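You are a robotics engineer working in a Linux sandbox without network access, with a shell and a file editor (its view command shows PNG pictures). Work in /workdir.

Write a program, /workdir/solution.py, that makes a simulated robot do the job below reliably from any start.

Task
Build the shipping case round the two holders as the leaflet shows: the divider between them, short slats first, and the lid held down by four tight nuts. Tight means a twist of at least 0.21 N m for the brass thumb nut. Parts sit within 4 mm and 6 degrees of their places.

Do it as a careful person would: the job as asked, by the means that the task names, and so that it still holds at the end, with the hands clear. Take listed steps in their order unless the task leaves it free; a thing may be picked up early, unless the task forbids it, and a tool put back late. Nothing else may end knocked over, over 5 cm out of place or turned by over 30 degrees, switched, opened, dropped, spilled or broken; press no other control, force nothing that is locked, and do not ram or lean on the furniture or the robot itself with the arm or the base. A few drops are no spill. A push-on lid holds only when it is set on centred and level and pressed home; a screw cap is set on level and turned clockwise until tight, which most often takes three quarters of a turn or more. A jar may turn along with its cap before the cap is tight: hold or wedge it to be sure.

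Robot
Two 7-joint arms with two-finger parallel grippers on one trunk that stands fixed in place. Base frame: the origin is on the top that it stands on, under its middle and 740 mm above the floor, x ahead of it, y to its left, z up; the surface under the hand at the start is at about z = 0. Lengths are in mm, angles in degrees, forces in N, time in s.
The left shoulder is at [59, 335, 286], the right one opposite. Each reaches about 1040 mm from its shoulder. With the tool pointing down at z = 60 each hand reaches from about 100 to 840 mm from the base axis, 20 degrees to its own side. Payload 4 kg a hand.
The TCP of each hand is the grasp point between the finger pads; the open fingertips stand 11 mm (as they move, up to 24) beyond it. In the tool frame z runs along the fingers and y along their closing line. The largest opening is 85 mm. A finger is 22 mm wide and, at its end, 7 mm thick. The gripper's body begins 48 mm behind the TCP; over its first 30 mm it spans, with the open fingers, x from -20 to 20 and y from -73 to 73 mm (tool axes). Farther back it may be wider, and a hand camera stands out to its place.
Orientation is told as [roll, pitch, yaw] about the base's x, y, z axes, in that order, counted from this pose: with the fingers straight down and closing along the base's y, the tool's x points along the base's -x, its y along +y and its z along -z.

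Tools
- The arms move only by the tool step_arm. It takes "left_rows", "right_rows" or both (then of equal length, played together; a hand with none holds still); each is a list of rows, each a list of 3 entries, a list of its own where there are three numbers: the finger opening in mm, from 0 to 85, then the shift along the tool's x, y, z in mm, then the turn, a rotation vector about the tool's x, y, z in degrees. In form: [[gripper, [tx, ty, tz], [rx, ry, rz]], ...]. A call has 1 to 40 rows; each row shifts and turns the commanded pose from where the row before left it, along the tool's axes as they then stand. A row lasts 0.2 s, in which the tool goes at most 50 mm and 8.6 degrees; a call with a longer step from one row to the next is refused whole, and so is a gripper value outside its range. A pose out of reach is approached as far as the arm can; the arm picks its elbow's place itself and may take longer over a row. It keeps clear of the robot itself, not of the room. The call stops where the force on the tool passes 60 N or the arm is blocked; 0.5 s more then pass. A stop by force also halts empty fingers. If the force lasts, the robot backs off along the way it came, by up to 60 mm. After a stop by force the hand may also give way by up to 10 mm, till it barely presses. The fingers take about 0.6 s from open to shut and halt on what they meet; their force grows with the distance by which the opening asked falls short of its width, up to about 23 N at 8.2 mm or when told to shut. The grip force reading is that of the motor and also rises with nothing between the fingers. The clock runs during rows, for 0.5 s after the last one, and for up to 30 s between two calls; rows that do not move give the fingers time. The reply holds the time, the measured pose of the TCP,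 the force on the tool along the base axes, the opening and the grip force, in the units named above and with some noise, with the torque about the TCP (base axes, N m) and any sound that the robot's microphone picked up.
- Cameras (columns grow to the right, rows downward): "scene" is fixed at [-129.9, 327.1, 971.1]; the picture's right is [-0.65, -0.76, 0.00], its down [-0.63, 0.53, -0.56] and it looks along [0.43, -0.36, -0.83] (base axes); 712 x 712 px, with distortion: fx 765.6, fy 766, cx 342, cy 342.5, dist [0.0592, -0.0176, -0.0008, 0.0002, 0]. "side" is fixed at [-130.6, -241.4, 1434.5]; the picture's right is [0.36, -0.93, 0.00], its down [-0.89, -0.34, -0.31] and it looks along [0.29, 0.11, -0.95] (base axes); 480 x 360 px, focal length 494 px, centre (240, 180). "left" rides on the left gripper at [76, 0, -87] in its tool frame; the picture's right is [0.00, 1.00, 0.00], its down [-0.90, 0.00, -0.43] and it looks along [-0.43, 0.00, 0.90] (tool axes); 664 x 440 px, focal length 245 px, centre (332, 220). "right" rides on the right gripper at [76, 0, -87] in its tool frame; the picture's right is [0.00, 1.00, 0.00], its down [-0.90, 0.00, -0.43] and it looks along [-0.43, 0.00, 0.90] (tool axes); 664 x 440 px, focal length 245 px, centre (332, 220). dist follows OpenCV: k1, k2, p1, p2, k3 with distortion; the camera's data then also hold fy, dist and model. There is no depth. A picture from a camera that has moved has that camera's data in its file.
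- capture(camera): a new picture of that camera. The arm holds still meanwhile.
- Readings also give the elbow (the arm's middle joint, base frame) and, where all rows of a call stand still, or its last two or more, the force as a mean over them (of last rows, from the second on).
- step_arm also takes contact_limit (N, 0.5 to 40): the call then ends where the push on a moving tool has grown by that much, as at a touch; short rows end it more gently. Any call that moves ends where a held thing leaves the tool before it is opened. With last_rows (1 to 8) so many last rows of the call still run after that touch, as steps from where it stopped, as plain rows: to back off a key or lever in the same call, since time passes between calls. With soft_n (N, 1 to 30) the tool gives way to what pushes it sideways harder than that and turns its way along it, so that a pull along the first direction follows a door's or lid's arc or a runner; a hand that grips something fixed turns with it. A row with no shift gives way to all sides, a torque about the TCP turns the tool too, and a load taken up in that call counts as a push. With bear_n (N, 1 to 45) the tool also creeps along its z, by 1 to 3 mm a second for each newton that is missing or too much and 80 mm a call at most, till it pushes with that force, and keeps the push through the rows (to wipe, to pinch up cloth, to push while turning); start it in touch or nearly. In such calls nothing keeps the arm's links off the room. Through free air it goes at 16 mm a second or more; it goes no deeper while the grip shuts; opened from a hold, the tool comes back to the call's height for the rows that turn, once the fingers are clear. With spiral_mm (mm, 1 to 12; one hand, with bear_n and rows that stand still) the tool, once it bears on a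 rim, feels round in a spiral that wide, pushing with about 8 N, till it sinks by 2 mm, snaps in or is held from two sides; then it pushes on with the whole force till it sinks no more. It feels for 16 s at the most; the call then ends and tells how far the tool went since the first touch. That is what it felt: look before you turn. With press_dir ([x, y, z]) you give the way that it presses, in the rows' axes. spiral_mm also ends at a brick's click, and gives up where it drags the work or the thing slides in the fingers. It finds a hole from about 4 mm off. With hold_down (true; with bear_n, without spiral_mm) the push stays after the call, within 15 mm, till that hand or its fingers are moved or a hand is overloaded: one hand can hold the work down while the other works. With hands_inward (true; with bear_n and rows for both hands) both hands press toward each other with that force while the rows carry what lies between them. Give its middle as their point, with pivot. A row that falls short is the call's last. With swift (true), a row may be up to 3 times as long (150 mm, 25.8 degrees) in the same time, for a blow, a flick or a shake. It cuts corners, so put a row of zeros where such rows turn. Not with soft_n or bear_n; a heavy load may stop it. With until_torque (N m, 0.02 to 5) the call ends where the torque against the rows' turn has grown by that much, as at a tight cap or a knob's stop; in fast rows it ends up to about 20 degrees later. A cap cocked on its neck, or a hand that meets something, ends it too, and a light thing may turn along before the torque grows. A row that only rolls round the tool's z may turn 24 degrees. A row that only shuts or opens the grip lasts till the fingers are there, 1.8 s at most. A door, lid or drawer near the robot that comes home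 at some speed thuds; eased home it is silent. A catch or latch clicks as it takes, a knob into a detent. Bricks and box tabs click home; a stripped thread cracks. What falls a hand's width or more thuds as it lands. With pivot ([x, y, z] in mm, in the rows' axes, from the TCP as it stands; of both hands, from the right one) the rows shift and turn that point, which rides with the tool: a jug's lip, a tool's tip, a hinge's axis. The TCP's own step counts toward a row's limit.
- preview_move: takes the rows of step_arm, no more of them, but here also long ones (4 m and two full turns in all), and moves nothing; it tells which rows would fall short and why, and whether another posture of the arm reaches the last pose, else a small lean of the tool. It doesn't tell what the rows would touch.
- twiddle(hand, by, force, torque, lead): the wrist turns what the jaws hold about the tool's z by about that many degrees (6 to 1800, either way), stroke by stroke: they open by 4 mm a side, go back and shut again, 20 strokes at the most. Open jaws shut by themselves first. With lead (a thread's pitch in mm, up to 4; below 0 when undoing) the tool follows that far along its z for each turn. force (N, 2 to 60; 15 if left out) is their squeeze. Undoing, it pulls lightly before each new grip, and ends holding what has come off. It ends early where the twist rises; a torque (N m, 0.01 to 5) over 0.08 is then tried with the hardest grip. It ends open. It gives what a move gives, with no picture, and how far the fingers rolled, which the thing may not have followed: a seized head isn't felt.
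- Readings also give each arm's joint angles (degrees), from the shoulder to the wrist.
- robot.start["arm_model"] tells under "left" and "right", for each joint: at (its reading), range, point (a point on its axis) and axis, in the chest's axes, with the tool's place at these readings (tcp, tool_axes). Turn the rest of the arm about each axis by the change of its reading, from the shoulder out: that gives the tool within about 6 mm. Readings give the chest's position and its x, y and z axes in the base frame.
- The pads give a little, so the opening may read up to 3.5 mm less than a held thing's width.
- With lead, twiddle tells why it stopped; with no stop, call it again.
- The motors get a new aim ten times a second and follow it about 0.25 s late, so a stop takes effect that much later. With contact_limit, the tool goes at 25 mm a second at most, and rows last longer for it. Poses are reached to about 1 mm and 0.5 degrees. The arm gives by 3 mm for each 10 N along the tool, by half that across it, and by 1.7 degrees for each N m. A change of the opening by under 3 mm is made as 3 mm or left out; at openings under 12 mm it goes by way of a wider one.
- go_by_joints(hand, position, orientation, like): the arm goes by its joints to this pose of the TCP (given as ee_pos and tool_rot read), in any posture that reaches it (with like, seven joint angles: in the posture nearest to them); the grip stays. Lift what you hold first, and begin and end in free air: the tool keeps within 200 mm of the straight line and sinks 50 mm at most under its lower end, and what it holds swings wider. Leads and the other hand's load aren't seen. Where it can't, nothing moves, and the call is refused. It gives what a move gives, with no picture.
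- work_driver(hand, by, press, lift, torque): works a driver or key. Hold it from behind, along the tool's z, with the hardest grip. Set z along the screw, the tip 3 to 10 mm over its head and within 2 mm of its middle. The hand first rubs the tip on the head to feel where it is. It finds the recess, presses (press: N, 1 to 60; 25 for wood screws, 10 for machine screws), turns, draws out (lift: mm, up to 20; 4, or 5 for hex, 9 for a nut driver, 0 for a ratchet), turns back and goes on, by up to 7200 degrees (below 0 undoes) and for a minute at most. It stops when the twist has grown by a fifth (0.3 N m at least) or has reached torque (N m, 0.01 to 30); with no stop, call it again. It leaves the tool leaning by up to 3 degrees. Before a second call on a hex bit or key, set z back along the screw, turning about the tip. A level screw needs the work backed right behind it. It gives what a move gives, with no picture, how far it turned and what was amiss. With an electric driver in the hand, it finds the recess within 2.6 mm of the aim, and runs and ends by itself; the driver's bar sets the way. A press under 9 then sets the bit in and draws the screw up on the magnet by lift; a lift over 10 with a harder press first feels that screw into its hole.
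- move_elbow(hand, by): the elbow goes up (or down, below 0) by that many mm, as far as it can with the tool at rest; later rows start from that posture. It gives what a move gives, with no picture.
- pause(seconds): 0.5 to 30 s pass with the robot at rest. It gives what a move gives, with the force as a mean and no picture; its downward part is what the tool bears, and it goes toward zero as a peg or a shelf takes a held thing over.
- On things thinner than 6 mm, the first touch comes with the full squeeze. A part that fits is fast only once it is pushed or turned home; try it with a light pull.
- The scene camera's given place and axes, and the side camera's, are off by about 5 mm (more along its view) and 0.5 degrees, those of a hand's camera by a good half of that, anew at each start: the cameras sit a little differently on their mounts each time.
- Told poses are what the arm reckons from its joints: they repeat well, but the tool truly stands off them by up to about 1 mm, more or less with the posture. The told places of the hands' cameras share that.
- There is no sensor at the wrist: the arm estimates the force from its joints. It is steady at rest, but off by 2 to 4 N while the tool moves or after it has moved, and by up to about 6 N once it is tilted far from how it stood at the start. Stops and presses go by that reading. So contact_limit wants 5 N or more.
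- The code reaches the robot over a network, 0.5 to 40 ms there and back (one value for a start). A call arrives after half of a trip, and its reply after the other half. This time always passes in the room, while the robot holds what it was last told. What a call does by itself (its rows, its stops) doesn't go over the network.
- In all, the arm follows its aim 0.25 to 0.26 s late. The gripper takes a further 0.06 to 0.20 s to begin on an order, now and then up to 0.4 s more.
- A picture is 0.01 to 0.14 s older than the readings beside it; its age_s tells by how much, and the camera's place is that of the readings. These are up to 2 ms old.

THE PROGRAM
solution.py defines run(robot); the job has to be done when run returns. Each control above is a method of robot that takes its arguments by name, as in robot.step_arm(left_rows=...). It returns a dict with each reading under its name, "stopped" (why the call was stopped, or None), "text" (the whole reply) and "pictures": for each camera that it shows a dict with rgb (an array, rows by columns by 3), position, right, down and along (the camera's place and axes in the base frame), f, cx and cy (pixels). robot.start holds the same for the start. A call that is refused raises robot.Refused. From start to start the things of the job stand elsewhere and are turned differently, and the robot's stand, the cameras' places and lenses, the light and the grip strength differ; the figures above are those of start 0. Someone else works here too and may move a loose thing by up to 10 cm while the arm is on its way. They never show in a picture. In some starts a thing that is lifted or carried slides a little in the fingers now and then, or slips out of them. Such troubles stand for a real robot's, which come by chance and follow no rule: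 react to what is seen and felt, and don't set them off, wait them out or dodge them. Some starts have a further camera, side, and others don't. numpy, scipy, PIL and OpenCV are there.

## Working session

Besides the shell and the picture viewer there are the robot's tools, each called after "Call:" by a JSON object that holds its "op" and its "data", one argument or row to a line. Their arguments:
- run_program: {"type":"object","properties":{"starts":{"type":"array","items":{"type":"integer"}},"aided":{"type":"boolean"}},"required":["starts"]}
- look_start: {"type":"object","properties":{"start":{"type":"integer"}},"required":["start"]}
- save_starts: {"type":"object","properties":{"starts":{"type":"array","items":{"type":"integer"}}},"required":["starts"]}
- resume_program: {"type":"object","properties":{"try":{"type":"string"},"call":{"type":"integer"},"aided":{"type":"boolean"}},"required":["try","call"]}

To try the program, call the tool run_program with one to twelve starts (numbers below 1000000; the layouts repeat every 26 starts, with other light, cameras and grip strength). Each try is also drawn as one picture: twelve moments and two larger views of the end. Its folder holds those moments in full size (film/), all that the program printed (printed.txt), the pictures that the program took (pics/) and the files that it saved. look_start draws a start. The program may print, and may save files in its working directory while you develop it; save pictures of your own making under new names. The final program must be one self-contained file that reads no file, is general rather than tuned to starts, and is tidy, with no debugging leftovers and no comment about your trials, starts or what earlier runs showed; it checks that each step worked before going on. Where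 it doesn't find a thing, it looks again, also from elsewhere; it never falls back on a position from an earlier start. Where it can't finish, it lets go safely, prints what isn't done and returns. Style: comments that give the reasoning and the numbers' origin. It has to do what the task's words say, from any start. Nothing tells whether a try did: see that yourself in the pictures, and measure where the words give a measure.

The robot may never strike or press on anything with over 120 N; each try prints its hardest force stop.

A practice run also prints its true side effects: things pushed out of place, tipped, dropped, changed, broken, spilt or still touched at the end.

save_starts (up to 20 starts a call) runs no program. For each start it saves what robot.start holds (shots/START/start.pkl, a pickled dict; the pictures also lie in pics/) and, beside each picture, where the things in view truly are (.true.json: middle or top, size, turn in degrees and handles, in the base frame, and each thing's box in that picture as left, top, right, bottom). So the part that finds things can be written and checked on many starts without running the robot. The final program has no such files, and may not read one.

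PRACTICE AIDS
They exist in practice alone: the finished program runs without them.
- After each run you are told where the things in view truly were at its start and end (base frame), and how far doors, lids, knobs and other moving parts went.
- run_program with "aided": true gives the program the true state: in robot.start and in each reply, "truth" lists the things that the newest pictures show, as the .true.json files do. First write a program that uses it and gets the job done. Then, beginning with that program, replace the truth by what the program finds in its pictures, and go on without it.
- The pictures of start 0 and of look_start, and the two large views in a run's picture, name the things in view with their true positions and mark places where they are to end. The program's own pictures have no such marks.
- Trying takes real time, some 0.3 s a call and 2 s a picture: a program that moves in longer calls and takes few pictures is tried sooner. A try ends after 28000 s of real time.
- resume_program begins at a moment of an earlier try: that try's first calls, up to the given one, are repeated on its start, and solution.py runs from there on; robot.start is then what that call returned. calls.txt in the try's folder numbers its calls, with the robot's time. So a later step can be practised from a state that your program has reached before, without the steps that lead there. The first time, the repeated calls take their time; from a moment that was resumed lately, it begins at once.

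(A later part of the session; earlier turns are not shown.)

```bash
cd /workdir && cat dev/p1_geometry.py
```

```text
"""Builds the shipping case: divider, two holders, twelve slats, lid and four thumb nuts.

All seeing is done with the hand cameras. Their mounts are calibrated first; after that every
part is found by laying its known edges over the pictures, on the table before it is gripped
and again in the fingers before it is set down. Lengths are in mm, angles in degrees; a pose
is a 4 x 4 matrix.
"""
import collections
import contextlib
import copy
import functools
import itertools

import cv2
import numpy as np
from scipy import ndimage
from scipy.spatial.transform import Rotation

# Sizes of the parts, triangulated from close pictures. The case's frame lies on the table
# under the middle of its floor, with x along the short side and y along the long one.
ROD_X, ROD_Y, ROD_TOP, ROD_RADIUS = 62.0, 103.0, 199.0, 4.0
PLATE_X, PLATE_Y = 77.0, 118.0          # half sizes of the floor and of the lid
FLOOR_TOP, RAIL_TOP, BLOCK_TOP = 12.0, 34.0, 36.0
SLAT_WIDTH, SLAT_HEIGHT, HOLE_RADIUS = 18.0, 27.0, 5.1
LID_THICKNESS, HANDLE_TOP = 8.0, 34.0
LID_SEAT = FLOOR_TOP + 6 * SLAT_HEIGHT
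NUT_RADIUS, NUT_HEIGHT, THREAD_PITCH = 13.0, 15.0, 1.25
NUT_SEAT = LID_SEAT + LID_THICKNESS
THREAD_TOP = 190.0                      # a nut slides over the rod's plain tip down to here
HOLDER_Y = 47.0                         # middles of the blocks that the holders go over
HOLDER_HEIGHT, HOLDER_TAPER = 158.0, 3.8
DIVIDER_HEIGHT, STAND_BOTTOM = 140.0, 6.0
TABLE_Y = 580.0                         # the table is 1200 wide, and the case stands within 20 of its middle
RODS = [np.array([sx * ROD_X, sy * ROD_Y]) for sy in (-1, 1) for sx in (1, -1)]

X, Y, Z = np.eye(3)
GRAZING = 0.06                          # the sine of the flattest angle at which a face still shows


# ---------------------------------------------------------------- poses and solids

def pose(x=0.0, y=0.0, z=0.0, roll=0.0, pitch=0.0, yaw=0.0):
    out = np.eye(4)
    out[:3, :3] = Rotation.from_euler("xyz", [roll, pitch, yaw], degrees=True).as_matrix()
    out[:3, 3] = x, y, z
    return out


def twist(step):
    """The pose of a shift and a rotation vector."""
    out = pose(*step[:3])
    out[:3, :3] = Rotation.from_rotvec(step[3:], degrees=True).as_matrix()
    return out


def untwist(frame):
    return np.r_[frame[:3, 3], Rotation.from_matrix(frame[:3, :3]).as_rotvec(degrees=True)]


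def angles(frame):
    """Roll, pitch and yaw of a pose."""
    return Rotation.from_matrix(frame[:3, :3]).as_euler("xyz", degrees=True)


def shifted(frame, shift):
    """The pose moved along the base's axes."""
    return pose(*shift) @ frame


def inverse(frame):
    return np.linalg.inv(frame)


def carry(frame, points):
    return np.asarray(points, float) @ frame[:3, :3].T + frame[:3, 3]


def unit(vectors):
    vectors = np.asarray(vectors, float)
    return vectors / (np.linalg.norm(vectors, axis=-1, keepdims=True) + 1e-12)


def apart(a, b):
    """Level distance between two poses."""
    return float(np.linalg.norm(a[:2, 3] - b[:2, 3]))


def differ(a, b):
    """Whether two poses are more than 4 mm or 4 degrees apart."""
    return np.abs(untwist(inverse(a) @ b)).max() > 4


def box(xs, ys, zs, frame=np.eye(4)):
    """A solid: six planes (n, d), with n.p + d < 0 inside."""
    planes = [np.r_[sign * axis, -sign * bound]
              for axis, span in zip((X, Y, Z), (xs, ys, zs))
              for sign, bound in ((-1, min(span)), (1, max(span)))]
    return np.array(planes) @ inverse(frame)


def moved(solids, frame):
    return np.reshape(solids, (-1, 6, 4)) @ inverse(frame)


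def clearance(points, solids):
    """How far the points stay outside the solids (never more than the true distance)."""
    if len(solids) == 0:
        return np.inf
    depth = solids[:, :, :3] @ np.reshape(points, (-1, 3)).T + solids[:, :, 3:]
    return float(depth.max(axis=1).min())


def hidden(points, eye, solids, margin=1.0):
    """For each point: does the sight line from the eye pass through a solid before it?"""
    if len(solids) == 0:
        return np.zeros(len(points), bool)
    at_eye = (solids[:, :, :3] @ eye + solids[:, :, 3] - margin)[:, :, None]
    slope = solids[:, :, :3] @ (points - eye).T
    cut = -at_eye / np.where(np.abs(slope) < 1e-9, 1e-9, slope)
    enter = np.where(slope < 0, cut, 0.0).max(axis=1)
    leave = np.where(slope >= 0, cut, np.inf).min(axis=1)
    before = 1.0 - 4.0 / np.linalg.norm(points - eye, axis=1)
    return (enter < np.minimum(leave, before)).any(axis=0)


# ---------------------------------------------------------------- the gripper's shape

def finger_joint(opening):
    """(y, z) in the tool frame of the pin that carries a finger. It swings on a 57.5 mm link,
    which gives the stated 11 to 24 mm by which the tips stand beyond the TCP."""
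    y = 7.5 + opening / 2
    return y, -77.5 + np.sqrt(57.5 ** 2 - (y - 13.2) ** 2)


def tip_reach(opening):
    return finger_joint(opening)[1] + 44.5


def gripper_pieces(opening):
    """The gripper as boxes (x span, y span, z span, frame) in the tool frame."""
    y, z = finger_joint(opening)
    crank = np.radians(33.3) - np.arcsin((y - 13.2) / 57.5)
    elbow = (30.6 + 31.7 * np.cos(crank), -83.5 + 31.7 * np.sin(crank))
    links = [((13.2, -77.5), (y, z), 19.5, 6.0), (elbow, (y + 18, z - 6.5), 13.5, 6.0),
             ((y + 18, z - 6.5), (y, z), 11.0, 6.0), ((y + 3, z), (y - 2, z + 26), 11.0, 5.0)]
    pieces = []
    for side in (pose(), pose(yaw=180)):
        pieces.append(((-11, 11), (opening / 2, opening / 2 + 7), (z + 5, z + 44.5), side))
        for (y0, z0), (y1, z1), half_x, half in links:
            along = pose(0, y0, z0, roll=np.degrees(np.arctan2(y0 - y1, z1 - z0)))
            length = np.hypot(y1 - y0, z1 - z0)
            pieces.append(((-half_x, half_x), (-half, half), (-half, length + 2), side @ along))
    pieces.append(((-38, 38), (-38, 38), (-150, -64), pose()))      # the palm
    return pieces


CAMERA_AND_WRIST = [((58, 96), (-22, 22), (-115, -78), pose()), ((-48, 85), (-48, 48), (-350, -135), pose())]


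@functools.cache
def hand_solids(opening):
    return np.array([box(*piece) for piece in gripper_pieces(opening) + CAMERA_AND_WRIST])


@functools.cache
def hand_points(opening):
    """Points all over the hand, for testing how near it comes to things."""
    clouds = []
    for *spans, frame in gripper_pieces(opening) + CAMERA_AND_WRIST:
        ticks = [np.linspace(a, b, int(np.clip(abs(b - a) // 9 + 2, 3, 6))) for a, b in spans]
        clouds.append(carry(frame, list(itertools.product(*ticks))))
    return np.vstack(clouds)


# ---------------------------------------------------------------- the parts' shapes

def edge(a, b, faces, count=None, drop=(0, 0, 0), radius=0.0):
    """Sample points of a straight edge, as rows of: point, direction, the normals of the two
    faces that meet there, the way across the second face, and a radius for the flank of a rod.
    The edge shows where either normal reaches GRAZING toward the eye; so a shortened normal
    asks for a squarer view of its face."""
    a, b = np.array(a, float), np.array(b, float)
    length = np.linalg.norm(b - a)
    count = count or int(np.clip(length // 6, 2, 30))
    inset = min(0.3, 3.0 / length)
    return [np.r_[a + (b - a) * t, unit(b - a), faces[0], faces[1], drop, radius]
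            for t in np.linspace(inset, 1 - inset, count)]


def ring(x, y, z, radius, count=16, normal=Z, rim=False):
    """The edge of a hole in a level face; or a disc's rim, which also shows from the disc's side."""
    turns = np.linspace(0, 2 * np.pi, count, endpoint=False)
    return [np.r_[x + radius * c, y + radius * s, z, -s, c, 0, normal, (c, s, 0) if rim else normal, 0, 0, 0, 0]
            for c, s in zip(np.cos(turns), np.sin(turns))]


def placed(rows, frame):
    return [np.r_[carry(frame, row[:3]), np.ravel(row[3:15].reshape(4, 3) @ frame[:3, :3].T), row[15]] for row in rows]


def top_face(xs, ys, z, height, ends=None):
    """The four upper edges of a block."""
    down = (0, 0, -height)
    rows = []
    for x, out in zip(sorted(xs), (-X, X)):
        rows += edge((x, ys[0], z), (x, ys[1], z), (Z, out), ends, down)
    for y, out in zip(sorted(ys), (-Y, Y)):
        rows += edge((xs[0], y, z), (xs[1], y, z), (Z, out), None, down)
    return rows


class Shape:
    """A kind of part. Its origin is the middle of its underside and the fingers close along its y.

    groups: sets of edges, each of which has to show; least: the share of them that the pictures have
    to bear out; solids: the room it fills; inner: points on its material; feet: the points that have
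    to find their seat; width: the least that the fingers span; rest: the origin's height on the table;
    period: the turn after which it looks the same.

    For a part that has fallen, spines: one of each kind of its long edges; holds: frames at which
    the fingers can close along y, each with the width there; flip: how it can be turned over
    and still be the same."""

    def __init__(self, name, groups, least=0.0, solids=(), inner=(), feet=(), width=0.0, rest=0.0, period=180,
                 spines=(), holds=(), flip=np.eye(4)):
        self.name, self.least, self.width, self.rest, self.period = name, least, width, rest, period
        self.edges = np.array([np.r_[row, k] for k, rows in enumerate(groups) for row in rows])
        self.solids, self.inner, self.feet = np.array(solids), np.array(inner, float), np.array(feet, float)
        self.spines, self.holds, self.flip = np.array(spines, float), holds, flip


def slat_shape(name, span):
    """The holes lie at x = +-span, 15 mm from the ends. A face's outline counts where the face is
    seen at 14 degrees or more, its holes from 42 degrees on."""
    x, y, z = span + 15, SLAT_WIDTH / 2, SLAT_HEIGHT / 2
    flanks, ends, holes = [], {-1: [], 1: []}, {-1: [], 1: []}
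    for roll, side in itertools.product((0, 90, 180, 270), (-1, 1)):
        face, (half, out) = pose(z=z, roll=roll), (z, y) if roll % 180 else (y, z)
        flanks += placed(edge((-x, side * half, out), (x, side * half, out), (Z / 4, side * Y / 20),
                              None, -2 * out * Z), face)
        ends[side] += placed(edge((side * x, -half, out), (side * x, half, out), (Z / 4, side * X / 20),
                                  4, -2 * out * Z), face)
        if roll % 180 == 0:
            holes[side] += placed(ring(side * span, 0, out, HOLE_RADIUS, 12, Z / 11), face)
    holds = [(pose(along, 0, z, roll=roll), width) for along in np.linspace(-span, span, int(span // 10) + 1)
             for roll, width in ((0, SLAT_WIDTH), (90, SLAT_HEIGHT))]
    return Shape(name, [flanks, *ends.values(), *holes.values()], 0.7, [box((-x, x), (-y, y), (0, 2 * z))],
                 [(along, 0, z) for along in np.linspace(12 - span, span - 12, 9)], [(span, 0, 0), (-span, 0, 0)],
                 SLAT_WIDTH, spines=[((-x, y, 0), (x, y, 0))], holds=holds, flip=pose(z=2 * z, roll=180))


def lid_shape():
    """The long side and the handle run along x."""
    xs, ys, top = (-PLATE_Y, PLATE_Y), (-PLATE_X, PLATE_X), LID_THICKNESS
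    groups = [top_face(xs, ys, top, top), [row for y, x in RODS for row in ring(x, y, top, HOLE_RADIUS, 20)]]
    solids = [box(xs, ys, (0, top)), box((-50, 50), (-9, 9), (top, HANDLE_TOP))]
    return Shape("lid", groups, 0.65, solids, [(x, y, top) for x in (-85, 85) for y in (-66, 0, 66)],
                 [(x, y, 0) for y, x in RODS], 18.0, spines=[[(x, y, top) for x in xs] for y in ys],
                 holds=[(pose(x, 0, HANDLE_TOP - 12), 18.0) for x in (-38, 38)])


def case_shape():
    floor, rods = top_face((-PLATE_X, PLATE_X), (-PLATE_Y, PLATE_Y), FLOOR_TOP, FLOOR_TOP), []
    solids = [box((-PLATE_X, PLATE_X), (-PLATE_Y, PLATE_Y), (0, FLOOR_TOP))]
    for side in (-1, 1):                # a rail beside the divider's slot, and the block for a holder
        rail = (5.8 * side, 12.0 * side)
        floor += [row for y in rail for row in edge((-40, y, RAIL_TOP), (40, y, RAIL_TOP), (Z, Z), 8)]
        solids.append(box((-40, 40), rail, (0, RAIL_TOP)))
        solids.append(box((-23, 23), (-19, 19), (0, BLOCK_TOP), pose(y=HOLDER_Y * side)))
    for x, y in RODS:
        for side in (-1, 1):            # the tips are sampled densely: under the lid nothing else shows
            rods += edge((x, y, 30), (x, y, NUT_SEAT), (Z, Z), 28, radius=side * ROD_RADIUS)
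            rods += edge((x, y, NUT_SEAT + 3), (x, y, ROD_TOP), (Z, Z), 6, radius=side * ROD_RADIUS)
        rods += ring(x, y, ROD_TOP, ROD_RADIUS - 1, 12)
        solids.append(box((x - 4, x + 4), (y - 4, y + 4), (0, ROD_TOP)))
    return Shape("case", [floor, rods], 0.4, solids, [(x, y, FLOOR_TOP) for x in (-55, 55) for y in (-70, 0, 70)])


def holder_shape():
    """An open tube of four 7 mm boards with notched ends; it widens upward. The wide boards face y."""
    def on_wide(x, z, depth=0.0):
        return x, 29.9 + 0.065 * z - depth, z

    def on_narrow(y, z, depth=0.0):
        return 33.4 + 0.0886 * z - depth, y, z

    wide_top = [(-47.7, 157.7), (-41.5, 157.7), (-26.9, 144.6), (26.9, 144.6), (41.5, 157.7), (47.7, 157.7)]
    narrow_top = [(-28.4, 156.5), (-17.3, 146.5), (17.3, 146.5), (28.4, 156.5)]
    wide_foot = [(-29, 0), (-16.3, 13.2), (16.3, 13.2), (29, 0)]
    narrow_foot = [(-19, 4), (-9.5, 14), (9.5, 14), (19, 4)]
    groups, solids, inner = [], [], []
    for turn in (pose(), pose(yaw=180)):
        wide, narrow, end = carry(turn, unit([(0, 1, -0.065), (1, 0, -0.089), (-1, 0, -0.081)]))
        lines = [([on_board(*point, depth) for point in top], (Z, Z if depth else out)) for depth in (0, 6.8)
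                 for on_board, top, out in ((on_wide, wide_top, wide), (on_narrow, narrow_top, narrow))]
        lines += [([on_wide(-35, 0), on_wide(*wide_top[0])], (wide, end)),
                  ([on_wide(35, 0), on_wide(*wide_top[-1])], (wide, narrow)),
                  ([on_wide(*point) for point in wide_foot], (wide, wide)),
                  ([on_narrow(*point) for point in narrow_foot], (narrow, narrow))]
        groups.append([row for line, faces in lines for a, b in itertools.pairwise(carry(turn, line))
                       for row in edge(a, b, faces, int(min(np.linalg.norm(b - a) // 5 + 1, 12)))])
        for side in (-1, 1):
            inner += list(carry(turn, [on_wide(20 * side, 144.6, 3.4), on_narrow(10 * side, 146.5, 3.4)]))
        for low, high, half in ((0, 75, 38), (75, 145, 44)):
            solids.append(box((-half, half), (-7, 0), (low, high), turn @ pose(y=29.9, roll=-HOLDER_TAPER)))
            solids.append(box((-7, 0), (6 - half, half - 6), (low, high), turn @ pose(x=33.4, pitch=5)))
        solids += [box((34 * x, 48 * x), (25, 40), (144, HOLDER_HEIGHT), turn) for x in (-1, 1)]
    # It can be taken round the outside where it is narrow enough, clear of the hand holes at half height.
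    holds = [(pose(z=z), 2 * on_wide(0, z)[1]) for z in (25, 40, 55, 120)]
    holds += [(pose(z=z, yaw=90), 2 * on_narrow(0, z)[0]) for z in (25, 40, 55)]
    feet = [(x, y, 0) for x in (-27, 27) for y in (-22, 22)]
    corners = [(on_wide(-35, 0), on_wide(*wide_top[0])), (on_wide(35, 0), on_wide(*wide_top[-1]))]
    return Shape("holder", groups, 0.55, solids, inner, feet, 7.5, spines=corners, holds=holds)


def divider_shape():
    top = DIVIDER_HEIGHT
    edges = top_face((-50, 50), (-3, 3), top, top, ends=2)
    for sx, sy in itertools.product((-1, 1), repeat=2):
        edges += edge((50 * sx, 3 * sy, 0), (50 * sx, 3 * sy, top), (sx * X, sy * Y), 12)
        edges += edge((50 * sx, 3 * sy, 0), (0, 3 * sy, 0), (-Z, sy * Y / 11), 5)       # it shows only if it lies
    return Shape("divider", [edges], 0.65, [box((-50, 50), (-3, 3), (0, top))],
                 [(x, 0, z) for x in (-42, 0, 42) for z in (60, 100, top)],
                 [(-40, 0, 0), (40, 0, 0)], 6.0, rest=STAND_BOTTOM, spines=[((50, 3, 0), (50, 3, top))],
                 holds=[(pose(x, 0, z), 6.0) for x in (-38, 0, 38) for z in (12, 70, top - 12)],
                 flip=pose(z=top, roll=180))


def nut_shapes():
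    """A knurled disc on a collar of 18 by 5 mm, in each of NUT_LIES with the edges that then show well."""
    def lying(lie, groups, least, face, period, width=2 * NUT_RADIUS, holds=()):
        solids = [box((-12, 12), (-12, 12), (0, NUT_HEIGHT), lie)]
        inner = carry(lie, [row[:3] for row in ring(0, 0, face, 8.5, 6)])
        return Shape("nut", [placed(rows, lie) for rows in groups], least, solids, inner, [(0, 0, 0)], width,
                     period=period, holds=holds)

    top_hole, bottom_hole = ring(0, 0, NUT_HEIGHT, 4.1, 16), ring(0, 0, 0, 5.1, 16, -Z)
    rims = (ring(0, 0, NUT_HEIGHT, 13.3, 24, rim=True) + ring(0, 0, 5, 13.3, 24, -Z, True)
            + ring(0, 0, 0, 9, 12, -Z, True) + ring(0, 0, NUT_HEIGHT, 4.1, 12) + ring(0, 0, 0, 5.1, 12, -Z))
    for side in (-1, 1):
        rims += edge((0, 0, 5), (0, 0, NUT_HEIGHT), (Z, Z), 3, radius=side * 13.3)
    across_or_along = [(pose(z=NUT_RADIUS), 2 * NUT_RADIUS), (pose(-2.5, 0, NUT_RADIUS, yaw=90), NUT_HEIGHT)]
    return [lying(NUT_LIES[0], [ring(0, 0, NUT_HEIGHT, NUT_RADIUS, 32), top_hole], 0.6, NUT_HEIGHT, 0),
            lying(NUT_LIES[1], [rims], 0.4, 10, 360, NUT_HEIGHT, across_or_along),
            lying(NUT_LIES[2], [ring(0, 0, 5, 13.3, 32, -Z) + bottom_hole], 0.6, 5, 0)]


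def leaflet_shape():
    """An A3 sheet on a board that faces -x: its sides and its foot, and the printed frame 10 mm inside."""
    lines = [[(0, -y, 290), (0, -y, z), (0, y, z), (0, y, 290)] for y, z in ((210, 0), (200, 10))]
    edges = [row for line in lines for a, b in itertools.pairwise(line) for row in edge(a, b, (-X, -X))]
    return Shape("leaflet", [edges], solids=[box((-1, 5), (-214, 214), (-5, 310))])


# The ways a nut can rest, each a quarter turn from the last: upright, on its side and upside down
NUT_LIES = [pose(), pose(-10, 0, NUT_RADIUS, pitch=90), pose(z=NUT_HEIGHT, pitch=180)]
NUT_SHAPES = nut_shapes()
NUT, SHORT, LONG = NUT_SHAPES[0], slat_shape("short slat", ROD_X), slat_shape("long slat", ROD_Y)
LID, CASE, HOLDER, DIVIDER, LEAFLET = lid_shape(), case_shape(), holder_shape(), divider_shape(), leaflet_shape()


class Part:
    """A shape at a pose. support is the share of its edges that the pictures bore out; it is astray
    if it doesn't stand on the table as it was laid out."""

    def __init__(self, shape, frame, support=1.0, astray=False):
        self.shape, self.pose, self.support, self.astray = shape, frame, support, astray

    def solids(self):
        return moved(self.shape.solids, self.pose)

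    def resting(self):
        """Its pose set flat on the table, if that is how it stands, so that a fit's small errors
        don't add up from look to look."""
        x, y, _ = carry(self.pose, self.shape.edges[:, :3].mean(axis=0) * Z)
        return self.pose if self.astray else pose(x, y, self.shape.rest, yaw=angles(self.pose)[2])


def joined(*solids):
    return np.concatenate([np.zeros((0, 6, 4))] + [np.reshape(some, (-1, 6, 4)) for some in solids])


def solids_of(parts):
    return joined(*(part.solids() for part in parts))
```

```bash
cd /workdir && cat dev/p2_vision.py
```

```text
# ---------------------------------------------------------------- seeing

def sample(image, pixels):
    """The image at fractional pixel places."""
    flat = np.reshape(pixels, (-1, pixels.shape[-2], 2)).astype(np.float32)
    out = np.concatenate([cv2.remap(image, flat[first:first + 30000], None, cv2.INTER_LINEAR,       # remap's limit
                                    borderMode=cv2.BORDER_REPLICATE) for first in range(0, len(flat), 30000)])
    return out.reshape(pixels.shape[:-1] + image.shape[2:])


def edge_field(image, blur):
    """Edges as double-angle vectors of length 0 to 1. Summed along a line's normal they
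    reward an edge that runs with the line and punish one that crosses it."""
    gx, gy = (cv2.Sobel(image, cv2.CV_32F, *order, scale=1 / 8) for order in ((1, 0), (0, 1)))
    xx, yy, xy = (gx * gx).sum(2), (gy * gy).sum(2), (gx * gy).sum(2)
    field = np.dstack([xx - yy, 2 * xy]) / (xx + yy + 9.0 ** 2)[..., None]    # grain stays under 9 a pixel
    return cv2.GaussianBlur(field, (0, 0), blur)


def camera_pose(picture):
    frame = pose(*picture["position"])
    frame[:3, :3] = Rotation.from_matrix(np.array([picture[key] for key in ("right", "down", "along")]).T).as_matrix()
    return frame


class View:
    """A hand camera's picture. holder is the camera's told pose on the tool, mount the correction
    to that, and load the solids of what the fingers hold, in the tool frame."""

    def __init__(self, picture, holder, mount, opening, load=()):
        self.image = cv2.GaussianBlur(np.asarray(picture["rgb"], np.float32), (0, 0), 0.5)
        self.focal = picture["f"]
        self.centre = np.array([picture["cx"], picture["cy"]]) - 0.5
        self.told = camera_pose(picture)
        self.camera, self.tool = self.told @ twist(mount), self.told @ inverse(holder)
        self.opening, self.load = opening, load
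        # Wood and brass are redder than the green mat, whose own tint depends on the camera.
        red, green = self.image[..., 0], self.image[..., 1]
        warmth = (red - green) / (red + green + 20)
        self.warmth = warmth - np.percentile(warmth[:240][green[:240] > 40], 12)

    @property
    def eye(self):
        return self.camera[:3, 3]

    def from_tool(self, tool):
        """The same camera with the tool at another pose."""
        view = copy.copy(self)
        view.camera, view.tool = tool @ inverse(self.tool) @ self.camera, tool
        return view

    def in_hand(self):
        """The view counted from the tool, for looking at what rides in the fingers."""
        view = self.from_tool(pose())
        view.load = ()
        return view

    def depth(self, points):
        return (points - self.eye) @ self.camera[:3, 2]

    def project(self, points):
        local = (points - self.eye) @ self.camera[:3, :3]
        return local[..., :2] / np.maximum(local[..., 2:], 1.0) * self.focal + self.centre

    def within(self, pixels, border=4):
        height, width = self.image.shape[:2]
        return ((pixels >= border) & (pixels < (width - border, height - border))).all(axis=-1)

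    def sees(self, points, solids=()):
        fingers = hand_solids(round(self.opening))[:-len(CAMERA_AND_WRIST)]
        blocks = joined(moved(joined(fingers, self.load), self.tool), solids)
        return self.within(self.project(points)) & (self.depth(points) > 20) & ~hidden(points, self.eye, blocks)

    def free(self):
        """1 where the picture isn't covered by the gripper, 0 there and along its border."""
        free = np.pad(np.ones(np.subtract(self.image.shape[:2], 2), np.float32), 1)
        for *spans, frame in gripper_pieces(self.opening):
            corners = carry(frame, list(itertools.product(*spans)))
            corners[:, 2] = np.maximum(corners[:, 2], -85)      # the rest is behind the camera
            hull = cv2.convexHull(self.project(carry(self.tool, corners)).astype(np.int32))
            cv2.fillConvexPoly(free, hull, 0)
        return cv2.erode(free, np.ones((9, 9), np.uint8))

    def field(self):
        return edge_field(self.image, 1.0) * self.free[..., None]

    def plane(self, xs, ys, z):
        """Pixels of a level grid of points."""
        grid = np.stack(np.broadcast_arrays(xs[None, :], ys[:, None], z), axis=-1)
        return self.project(grid)


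def trace(view, edges, frame):
    """Where a part's edge samples lie, in space and in the picture, and their normals there."""
    points, along = carry(frame, edges[:, :3]), edges[:, 3:6] @ frame[:3, :3].T
    points = points + edges[:, 15:16] * unit(np.cross(along, view.eye - points))
    pixels = view.project(points)
    normals = unit(view.project(points + 0.1 * along) - pixels)[:, ::-1] * (1, -1)
    return points, pixels, normals


def usable_edges(view, edges, frame, solids):
    """The samples that this view shows, without those whose side face is seen so nearly
    edge-on that its two edges blur into one."""
    points, pixels, normals = trace(view, edges, frame)
    sight = unit(view.eye - points) @ frame[:3, :3]
    first, second = (edges[:, 6:9] * sight).sum(1), (edges[:, 9:12] * sight).sum(1)
    flank = np.abs(((view.project(points + edges[:, 12:15] @ frame[:3, :3].T) - pixels) * normals).sum(1))
    blurred = (second > 0) & (flank > 0.4) & (flank < 3.0)
    facing = (np.maximum(first, second) > GRAZING) | (edges[:, 15] != 0)
    return edges[facing & ~blurred & view.sees(points, solids)]


def find_steps(view, pixels, normals, reach):
    """Along each normal, the offset of the best colour step within reach, and its steepness."""
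    ticks = np.arange(-reach - 2.5, reach + 2.51, 0.25)
    line = pixels[:, None] + normals[:, None] * ticks[:, None]
    along = (normals[:, ::-1] * (1, -1))[:, None]
    profile = sum(sample(view.image, line + k * along) for k in (-0.8, 0, 0.8)) / 3

    def steepness(values):
        return 4 * np.linalg.norm(ndimage.gaussian_filter1d(values, 1.5, axis=1, order=1), axis=2)

    slope = steepness(profile)
    peaks = (slope == ndimage.maximum_filter1d(slope, 5, axis=1)) & (np.abs(ticks) <= reach + 0.5)
    merit = np.sqrt(slope) * peaks / (1 + 0.5 * (ticks / reach) ** 2)
    best, rows = merit.argmax(1), np.arange(len(pixels))
    # The lens blurs light, not grey levels: only with the gamma undone is the step's middle where
    # the edge is. A side that is too bright for the camera spreads, by 0.15 pixels for each clipped colour.
    slope_of_light = steepness((profile / 255) ** 2.2) * (np.abs(ticks - ticks[best, None]) <= 1.75)
    weight = np.maximum(slope_of_light - 0.6 * slope_of_light.max(1, keepdims=True), 0) + 1e-12
    clipped = (profile > 250).sum(2)
    spread = 0.15 * (clipped[rows, best + 8] - clipped[rows, best - 8])
    return (weight * ticks).sum(1) / weight.sum(1) + spread, slope[rows, best] * (merit[rows, best] > 0)


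LYING = (10, 10, 1.0, 0.3, 0.3, 6)      # how far a fit may move a part that rests on something level
LEANING = (4, 4, 4, 0.3, 8, 8)          # and a nut that leans on something
FAR = (7, 4, 2.5, 1.5, 1.5)             # the pixels searched in each round of a fit that starts some mm off


def fit(shape, guess, views, freedom=LYING, solids=(), reaches=(4, 2.5, 1.5, 1.5)):
    """Moves the shape from the guess until its edges lie on the pictures' edges."""
    step, stiffness = np.zeros(6), np.diag(1 / np.array(freedom, float) ** 2)
    edges = [usable_edges(view, shape.edges, guess, solids) for view in views]
    pairs = [(view, rows) for view, rows in zip(views, edges) if len(rows)]
    if sum(map(len, edges)) < 12:
        return Part(shape, guess, 0.0)
    for reach in reaches:
        frame, slopes, offsets, strengths, slack = guess @ twist(step), [], [], [], []
        for view, rows in pairs:
            points, pixels, normals = trace(view, rows, frame)
            offset, strength = find_steps(view, pixels, normals, reach)
            outward = (normals * (pixels - view.centre)).sum(1, keepdims=True)
            by_shift = np.hstack([normals * view.focal, -outward]) @ view.camera[:3, :3].T
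            by_shift /= view.depth(points)[:, None]
            by_turn = np.radians(np.cross(points - frame[:3, 3], by_shift))
            slopes.append(np.hstack([by_shift @ guess[:3, :3], by_turn @ guess[:3, :3]]))
            offsets.append(offset)
            strengths.append(strength)
            slack.append(0.55 + 0.2 * view.focal / view.depth(points))      # the shapes are good to 0.2 mm
        slopes, offsets, found = np.vstack(slopes), np.hstack(offsets), np.hstack(strengths) > 5
        change = np.zeros(6)
        for scale in (reach, reach / 2, reach / 4, reach / 4):
            weight = found / (1 + ((offsets - slopes @ change) / scale) ** 2) ** 2 / 0.7 ** 2
            change = np.linalg.solve(slopes.T * weight @ slopes + stiffness,
                                     slopes.T * weight @ offsets - stiffness @ step)
        step = step + change
    agrees, groups = found & (np.abs(offsets - slopes @ change) < np.hstack(slack)), np.vstack(edges)[:, 16]
    shown = [k for k in set(groups) if np.sum(groups == k) > np.sum(shape.edges[:, 16] == k) / 3]
    support = min([agrees.mean()] + [agrees[groups == k].mean() + 0.3 for k in shown])
    return Part(shape, guess @ twist(step), float(support))


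def woodenness(part, views, solids=()):
    """The share of the part's inner points that don't show the mat's colour."""
    points, votes = carry(part.pose, part.shape.inner), []
    for view in views:
        pixels = view.project(points)
        bright = sample(view.image, pixels)[:, 0] > 225         # where the red is clipped, the colour is lost
        votes += list(((sample(view.warmth, pixels) > 0.045) | bright)[view.sees(points, solids)])
    return float(np.mean(votes)) if votes else 0.0


def level_template(shape, yaw):
    """The shape's level upper edges, turned: their places, their heights in steps of 4 mm below the
    topmost one, and their normals as double-angle vectors."""
    rows = shape.edges[(np.abs(shape.edges[:, 5]) < 0.8) & (shape.edges[:, [8, 11]].max(axis=1) > 0.01)]
    turn = pose(z=shape.rest, yaw=yaw)
    points, along = carry(turn, rows[:, :3]), rows[:, 3:6] @ turn[:3, :3].T
    double = 2 * np.arctan2(along[:, 0], -along[:, 1])
    top = points[:, 2].max()
    heights = np.round(top - 4 * np.round((top - points[:, 2]) / 4 - 1e-6), 1)
    return points[:, :2], heights, np.c_[np.cos(double), np.sin(double)].astype(np.float32)


def candidates(shape, views, region, count):
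    """Rough poses of a shape that rests on the table in region = (x0, x1, y0, y1). The pictures
    are laid onto the planes of its edges, where only edges at that height agree between them."""
    cell = 2.0 if shape.period else 1.0
    places, heights, _ = level_template(shape, 0)
    extent = np.linalg.norm(places, axis=1).max()
    pad = int(extent / cell) + 2
    xs, ys = (np.arange(a - pad * cell, b + pad * cell, cell) for a, b in (region[:2], region[2:]))
    fields = {z: np.zeros((len(ys), len(xs), 3), np.float32) for z in set(heights)}
    for view in views:
        for z, total in fields.items():
            pixels = view.plane(xs, ys, z)
            seen = cv2.erode(sample(view.free, pixels), np.ones((5, 5), np.uint8))
            total += np.dstack([edge_field(sample(view.image, pixels), 0.9) * seen[..., None], seen])
    fields = {z: [total[..., k] / np.maximum(total[..., 2], 1) for k in (0, 1)] for z, total in fields.items()}
    best = np.full((len(ys) - 2 * pad, len(xs) - 2 * pad), -1.0, np.float32)
    best_yaw = np.zeros_like(best)
    for yaw in np.arange(0, shape.period or 1, np.degrees(1.8 * cell / extent)):
        score = np.zeros_like(best)
        places, heights, normals = level_template(shape, yaw)
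        for (i, j), z, normal in zip(np.round(places / cell).astype(int) + pad, heights, normals):
            for field, weight in zip(fields[z], normal):
                score += weight * field[j:j + best.shape[0], i:i + best.shape[1]]
        score /= len(places)
        best_yaw[score > best] = yaw
        best = np.maximum(best, score)
    rows, columns = np.nonzero((best == ndimage.maximum_filter(best, 7)) & (best > 0.1))
    order = np.argsort(-best[rows, columns])[:count]
    return [Part(shape, pose(xs[columns[k] + pad], ys[rows[k] + pad], shape.rest, yaw=best_yaw[rows[k], columns[k]]))
            for k in order]


def nut_candidates(views, region, solids, level=0.0):
    """Rough poses of nuts that may lie any way. On its side a nut has few plain edges, but brass has far
    less blue in it than the mat or the lid, so it is looked for as a spot of that colour."""
    xs, ys = (np.arange(a - 24, b + 25, 2.0) for a, b in (region[:2], region[2:]))
    layers = []
    for view in views:
        pixels = view.plane(xs, ys, level + 10)
        red, _, blue = np.moveaxis(sample(view.image, pixels), 2, 0)
        layers.append(np.ma.array((red - blue) / (red + blue + 20), mask=sample(view.free, pixels) < 1))
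    brass, radius = np.ma.median(np.ma.stack(layers), axis=0).filled(0), 2 * np.hypot(*np.mgrid[-11:12, -11:12])
    score = (cv2.filter2D(brass, -1, (radius < 9) / np.sum(radius < 9))
             - ndimage.percentile_filter(brass, 70, footprint=(radius > 18) & (radius < 23)))[12:-12, 12:-12]
    least = 0.2 if level else 0.12      # the ends of the lid's handle are yellowish too
    spots = sorted((-score[j, i], xs[i + 12], ys[j + 12])
                   for j, i in np.argwhere((score == ndimage.maximum_filter(score, 11)) & (score > least)))
    spots = [(x, y) for _, x, y in spots if clearance([x, y, level + 10], solids) > -1][:5]
    guesses = [Part(shape, pose(x, y, level, yaw=yaw))
               for x, y in spots for shape in NUT_SHAPES for yaw in range(0, shape.period or 1, 30)]
    for (x, y), lean, yaw in itertools.product(spots, (-60, -40, -20, 20, 40, 60), range(0, 360, 30)):
        if clearance([x, y, level + 10], solids) < NUT_RADIUS + 3:      # so near to something that it may lean on it
            frame = pose(x, y, level + NUT_RADIUS, 0, lean, yaw) @ pose(z=-NUT_RADIUS)
            guesses.append(Part(NUT_SHAPES[1], frame, astray=True))
    return guesses


def clearest(fits, views, count, solids, gap):
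    """Up to count of the fits that are well borne out and whose inner points keep that gap from the solids."""
    parts = []
    for part in sorted(fits, key=lambda part: -part.support):
        inner = carry(part.pose, part.shape.inner)
        if (part.support >= part.shape.least and woodenness(part, views, solids) > 0.75
                and clearance(inner, solids_of(parts)) > 5 and clearance(inner, solids) > gap):
            parts.append(part)
    return parts[:count]


def detect(guesses, views, count, solids):
    """Up to count of the guessed parts, as they truly rest. Heights come out right to 1.5 mm, so
    a fit that sinks or rises farther counts for less."""
    fits = [fit(guess.shape, guess.pose, views, LEANING if guess.astray else LYING, solids, (4, 4, 2.5, 1.5, 1.5))
            for guess in guesses]
    for part, guess in zip(fits, guesses):
        part.support -= max(abs(part.pose[2, 3] - guess.pose[2, 3]) - 1.5, 0) / 10
        part.astray = guess.pose[2, 3] > guess.shape.rest
    return clearest(fits, views, count, solids, 1)


def edge_strength(view, points, along):
    """How plainly the picture shows edges that run through the points in those directions."""
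    pixels = view.project(points)
    x, y = np.moveaxis(unit(view.project(points + along) - pixels), -1, 0)
    return (sample(view.field, pixels) * np.stack([y * y - x * x, -2 * x * y], axis=-1)).sum(-1)


def stray_lines(view, parts):
    """The picture's straight lines that are no edges of the gripper or of these parts, as pairs of pixels."""
    free = view.free.copy()
    for part in parts:
        places, along = part.shape.edges[:, :3], part.shape.edges[:, 3:6]
        strokes = carry(part.pose, np.stack([places - 5 * along, places + 5 * along], axis=1))
        strokes = view.project(strokes[view.depth(strokes[:, 0]) > 50])
        cv2.polylines(free, np.round(strokes).astype(np.int32), False, 0, 2)
    ends = cv2.createLineSegmentDetector().detect(view.image[..., 0].astype(np.uint8))[0].reshape(-1, 2, 2)
    clear = sample(free, np.linspace(ends[:, 0], ends[:, 1], 10, axis=1)).mean(axis=1) > 0.3
    return ends[clear & (np.linalg.norm(ends[:, 0] - ends[:, 1], axis=1) > 22) & sample(view.free, ends).all(axis=1)]


def stray_edges(views, parts, solids):
    """The plainest straight edges over the table that belong to none of the parts and solids, as pairs
    of end points. Each line in one picture is cut with the planes of the lines in the others."""
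    fans, found = [], []
    for view in views:
        ends = stray_lines(view, parts)
        rays = np.dstack([(ends - view.centre) / view.focal, np.ones((len(ends), 2))]) @ view.camera[:3, :3].T
        fans.append((view.eye, unit(rays), unit(np.cross(rays[:, 0], rays[:, 1]))))
    for (eye, rays, planes), (other_eye, other_rays, other_planes) in itertools.permutations(fans, 2):
        a, b = np.nonzero(np.abs(planes @ other_planes.T) < 0.97)       # planes that cross at 14 degrees or more
        depth = (other_planes[b] @ (other_eye - eye))[:, None, None] / (rays[a] @ other_planes[b, :, None] + 1e-9)
        ends = eye + depth * rays[a]
        toward = unit(ends.mean(axis=1) - other_eye)[:, :, None]
        overlap = (other_rays[b] @ toward).min(axis=(1, 2)) > other_rays.prod(axis=1).sum(axis=1)[b]
        length = np.linalg.norm(ends[:, 0] - ends[:, 1], axis=1)
        over_table = ((ends > (60, -720, 3)) & (ends < (680, 720, 260))).all(axis=(1, 2))
        found.append(ends[overlap & over_table & (length > 45) & (length < 245)])
    ends = np.vstack(found)
    points = ends[:, :1] + np.linspace(0.05, 0.95, 8)[:, None] * (ends[:, 1:] - ends[:, :1])
    outside = [(points @ solid[:, :3].T + solid[:, 3]).max(axis=2) > 3 for solid in solids]
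    clear = np.all(outside, axis=0).mean(axis=1) > 0.5
    if not clear.any():
        return []
    ends, points = ends[clear], points[clear]
    along = unit(ends[:, 1:] - ends[:, :1])
    score = sum(np.maximum(edge_strength(view, points, along).mean(axis=1), 0) ** 2 for view in views)
    score, chosen = score * np.linalg.norm(ends[:, 0] - ends[:, 1], axis=1) ** 0.25, []
    for _ in range(min(len(ends), 90)):     # a line's other pieces count for less once it has been chosen
        best = ends[score.argmax()]
        in_line = np.linalg.norm(np.cross(ends - best[0], unit(best[1] - best[0])), axis=2).max(axis=1) < 4
        same = np.minimum(np.abs(ends - best).max(axis=(1, 2)), np.abs(ends - best[::-1]).max(axis=(1, 2))) < 15
        score[in_line] *= np.where(same[in_line], 0, 0.8)
        chosen.append(best)
    return chosen


def line_frame(start, end):
    """A frame at start whose x points to end."""
    frame = pose(*start)
    frame[:3, :3] = Rotation.align_vectors([end - start], [X])[0].as_matrix()
    return frame


def detect_astray(shape, views, strays, count, solids, leniency):
    """Up to count parts of this shape in any pose: one of its long edges is laid along a stray
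    edge, end to end, and it is turned about that in steps that move it by 8 mm."""
    rows = shape.edges[::max(1, len(shape.edges) // 90)]
    girth = np.abs(carry(inverse(line_frame(*shape.spines[0])), rows[:, :3])[:, 1:]).max()
    rolls = np.array([pose(roll=roll) for roll in np.arange(0, 360, np.degrees(8 / girth))])
    guesses, fits = [], []
    for ends, spine in itertools.product(strays, shape.spines):
        frames = np.vstack([line_frame(*seen) @ rolls @ inverse(line_frame(*own))
                            for seen in (ends, ends[::-1]) for own in (spine, spine[::-1])])
        points, along, first, second = (rows[:, k:k + 3] @ frames[:, :3, :3].transpose(0, 2, 1) for k in (0, 3, 6, 9))
        points += frames[:, None, :3, 3]
        total, shown = 0, 1
        for view in views:
            sight = unit(view.eye - points)
            facing = np.maximum((first * sight).sum(2), (second * sight).sum(2)) > GRAZING
            total, shown = total + (edge_strength(view, points, along) * facing).sum(1), shown + facing.sum(1)
        score = total / shown * (points[..., 2].min(axis=1) > -5)
        guesses += [(score[k], frames[k]) for k in np.argsort(-score)[:2]]
    for _, frame in sorted(guesses, key=lambda guess: -guess[0]):
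        inner = carry(frame, shape.inner)
        new = all(np.linalg.norm(carry(part.pose, shape.inner).mean(0) - inner.mean(0)) > 5 for part in fits)
        if new and clearance(inner, solids) > -2.5 and len(fits) < 12 + 6 * count:
            for reaches in ((5, 4, 2.5, 1.5), (4, 2.5, 1.5, 1.5)):
                part = fit(shape, frame, views, (8,) * 6, solids, reaches)
                frame = part.pose
            fits.append(Part(shape, frame @ shape.flip if frame[2, 2] < 0 else frame, part.support + leniency, True))
    return clearest(fits, views, count, solids, -2)       # it may lean on something


def holes_in(view, z):
    """Middles of the dark round holes in the faces that lie z above the table."""
    xs, ys = np.arange(60.0, 560), np.arange(-700.0, 700)
    pixels = view.plane(xs, ys, z)
    sharp = np.linalg.norm(np.gradient(pixels, axis=1), axis=2) > 0.45      # a hole spans 4 pixels or more
    red = sample(view.image[..., 0], pixels)
    radius = np.hypot(*np.mgrid[-8:9, -8:9])
    core = cv2.filter2D(red, -1, (radius < 3.3) / np.sum(radius < 3.3))
    collar = cv2.erode(cv2.GaussianBlur(red, (0, 0), 0.8), ((radius > 6.6) & (radius < 7.6)).astype(np.uint8))
    contrast = (collar - core) / (collar + 20) * (sharp & view.within(pixels, 12))
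    hole = Shape("hole", [ring(0, 0, 0, HOLE_RADIUS, 24)])
    fits = [fit(hole, pose(xs[i], ys[j], z), [view], (5, 5, 0.01, 0.01, 0.01, 0.01), reaches=(2, 1.5))
            for j, i in zip(*np.nonzero((contrast == ndimage.maximum_filter(contrast, 11)) & (contrast > 0.25)))]
    return [part.pose[:3, 3] for part in fits if part.support > 0.85]


def calibrate(views):
    """The correction of a hand camera's told pose that makes the slats' and the lid's holes
    stand still from view to view. Also gives how many sightings agree with it."""
    sightings = [(k, place) for k, view in enumerate(views) for place in holes_in(view, SLAT_HEIGHT)]
    holes, used = [], set()
    for _, place in sightings:          # no two holes are nearer than 30 mm to each other
        near = [n for n, (_, other) in enumerate(sightings) if n not in used and np.linalg.norm(other - place) < 17]
        if len({sightings[n][0] for n in near}) == len(near) >= 3:
            used.update(near)
            holes.append([sightings[n] for n in near])
    if len(holes) < 4:
        return np.zeros(6), 0
    which = np.array([(n, k) for n, seen in enumerate(holes) for k, _ in seen])
    pixels = np.array([views[k].project(place) for seen in holes for k, place in seen])
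    told = np.array([view.told for view in views])
    # The unknowns are the mount's shift and turn and the holes' places, each with a prior.
    prior = np.r_[np.zeros(6), np.ravel([seen[0][1] for seen in holes])]
    spread = np.r_[5, 5, 8, 0.5, 0.5, 0.5, np.full(3 * len(holes), 50.0)]

    def errors(values):
        cameras = inverse(told @ twist(values[:6]))[which[:, 1]]
        local = np.einsum("nij,nj->ni", cameras[:, :3, :3], values[6:].reshape(-1, 3)[which[:, 0]]) + cameras[:, :3, 3]
        return np.r_[np.ravel(local[:, :2] / local[:, 2:] * views[0].focal + views[0].centre - pixels),
                     0.3 * (values - prior) / spread]

    values = prior.copy()
    for scales in ((10, 5, 2, 1), (3, 1.5, 0.8, 0.8)):
        for scale in scales:
            error = errors(values)
            slopes = np.array([(errors(values + 1e-3 * axis) - error) / 1e-3 for axis in np.eye(len(values))]).T
            weight = 1 / (1 + (error / scale) ** 2)
            weight[pixels.size:] = 1
            values -= np.linalg.solve(slopes.T * weight @ slopes, slopes.T * weight @ error)
        # Now it is plain which holes are the lid's. Their known heights fix the mount along its view.
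        prior[8::3] = np.where(values[8::3] > (SLAT_HEIGHT + LID_THICKNESS) / 2, SLAT_HEIGHT, LID_THICKNESS)
        spread[8::3] = 0.2
    return values[:6], int(np.sum(np.abs(errors(values)[:pixels.size]).reshape(-1, 2).max(axis=1) < 0.8))
```

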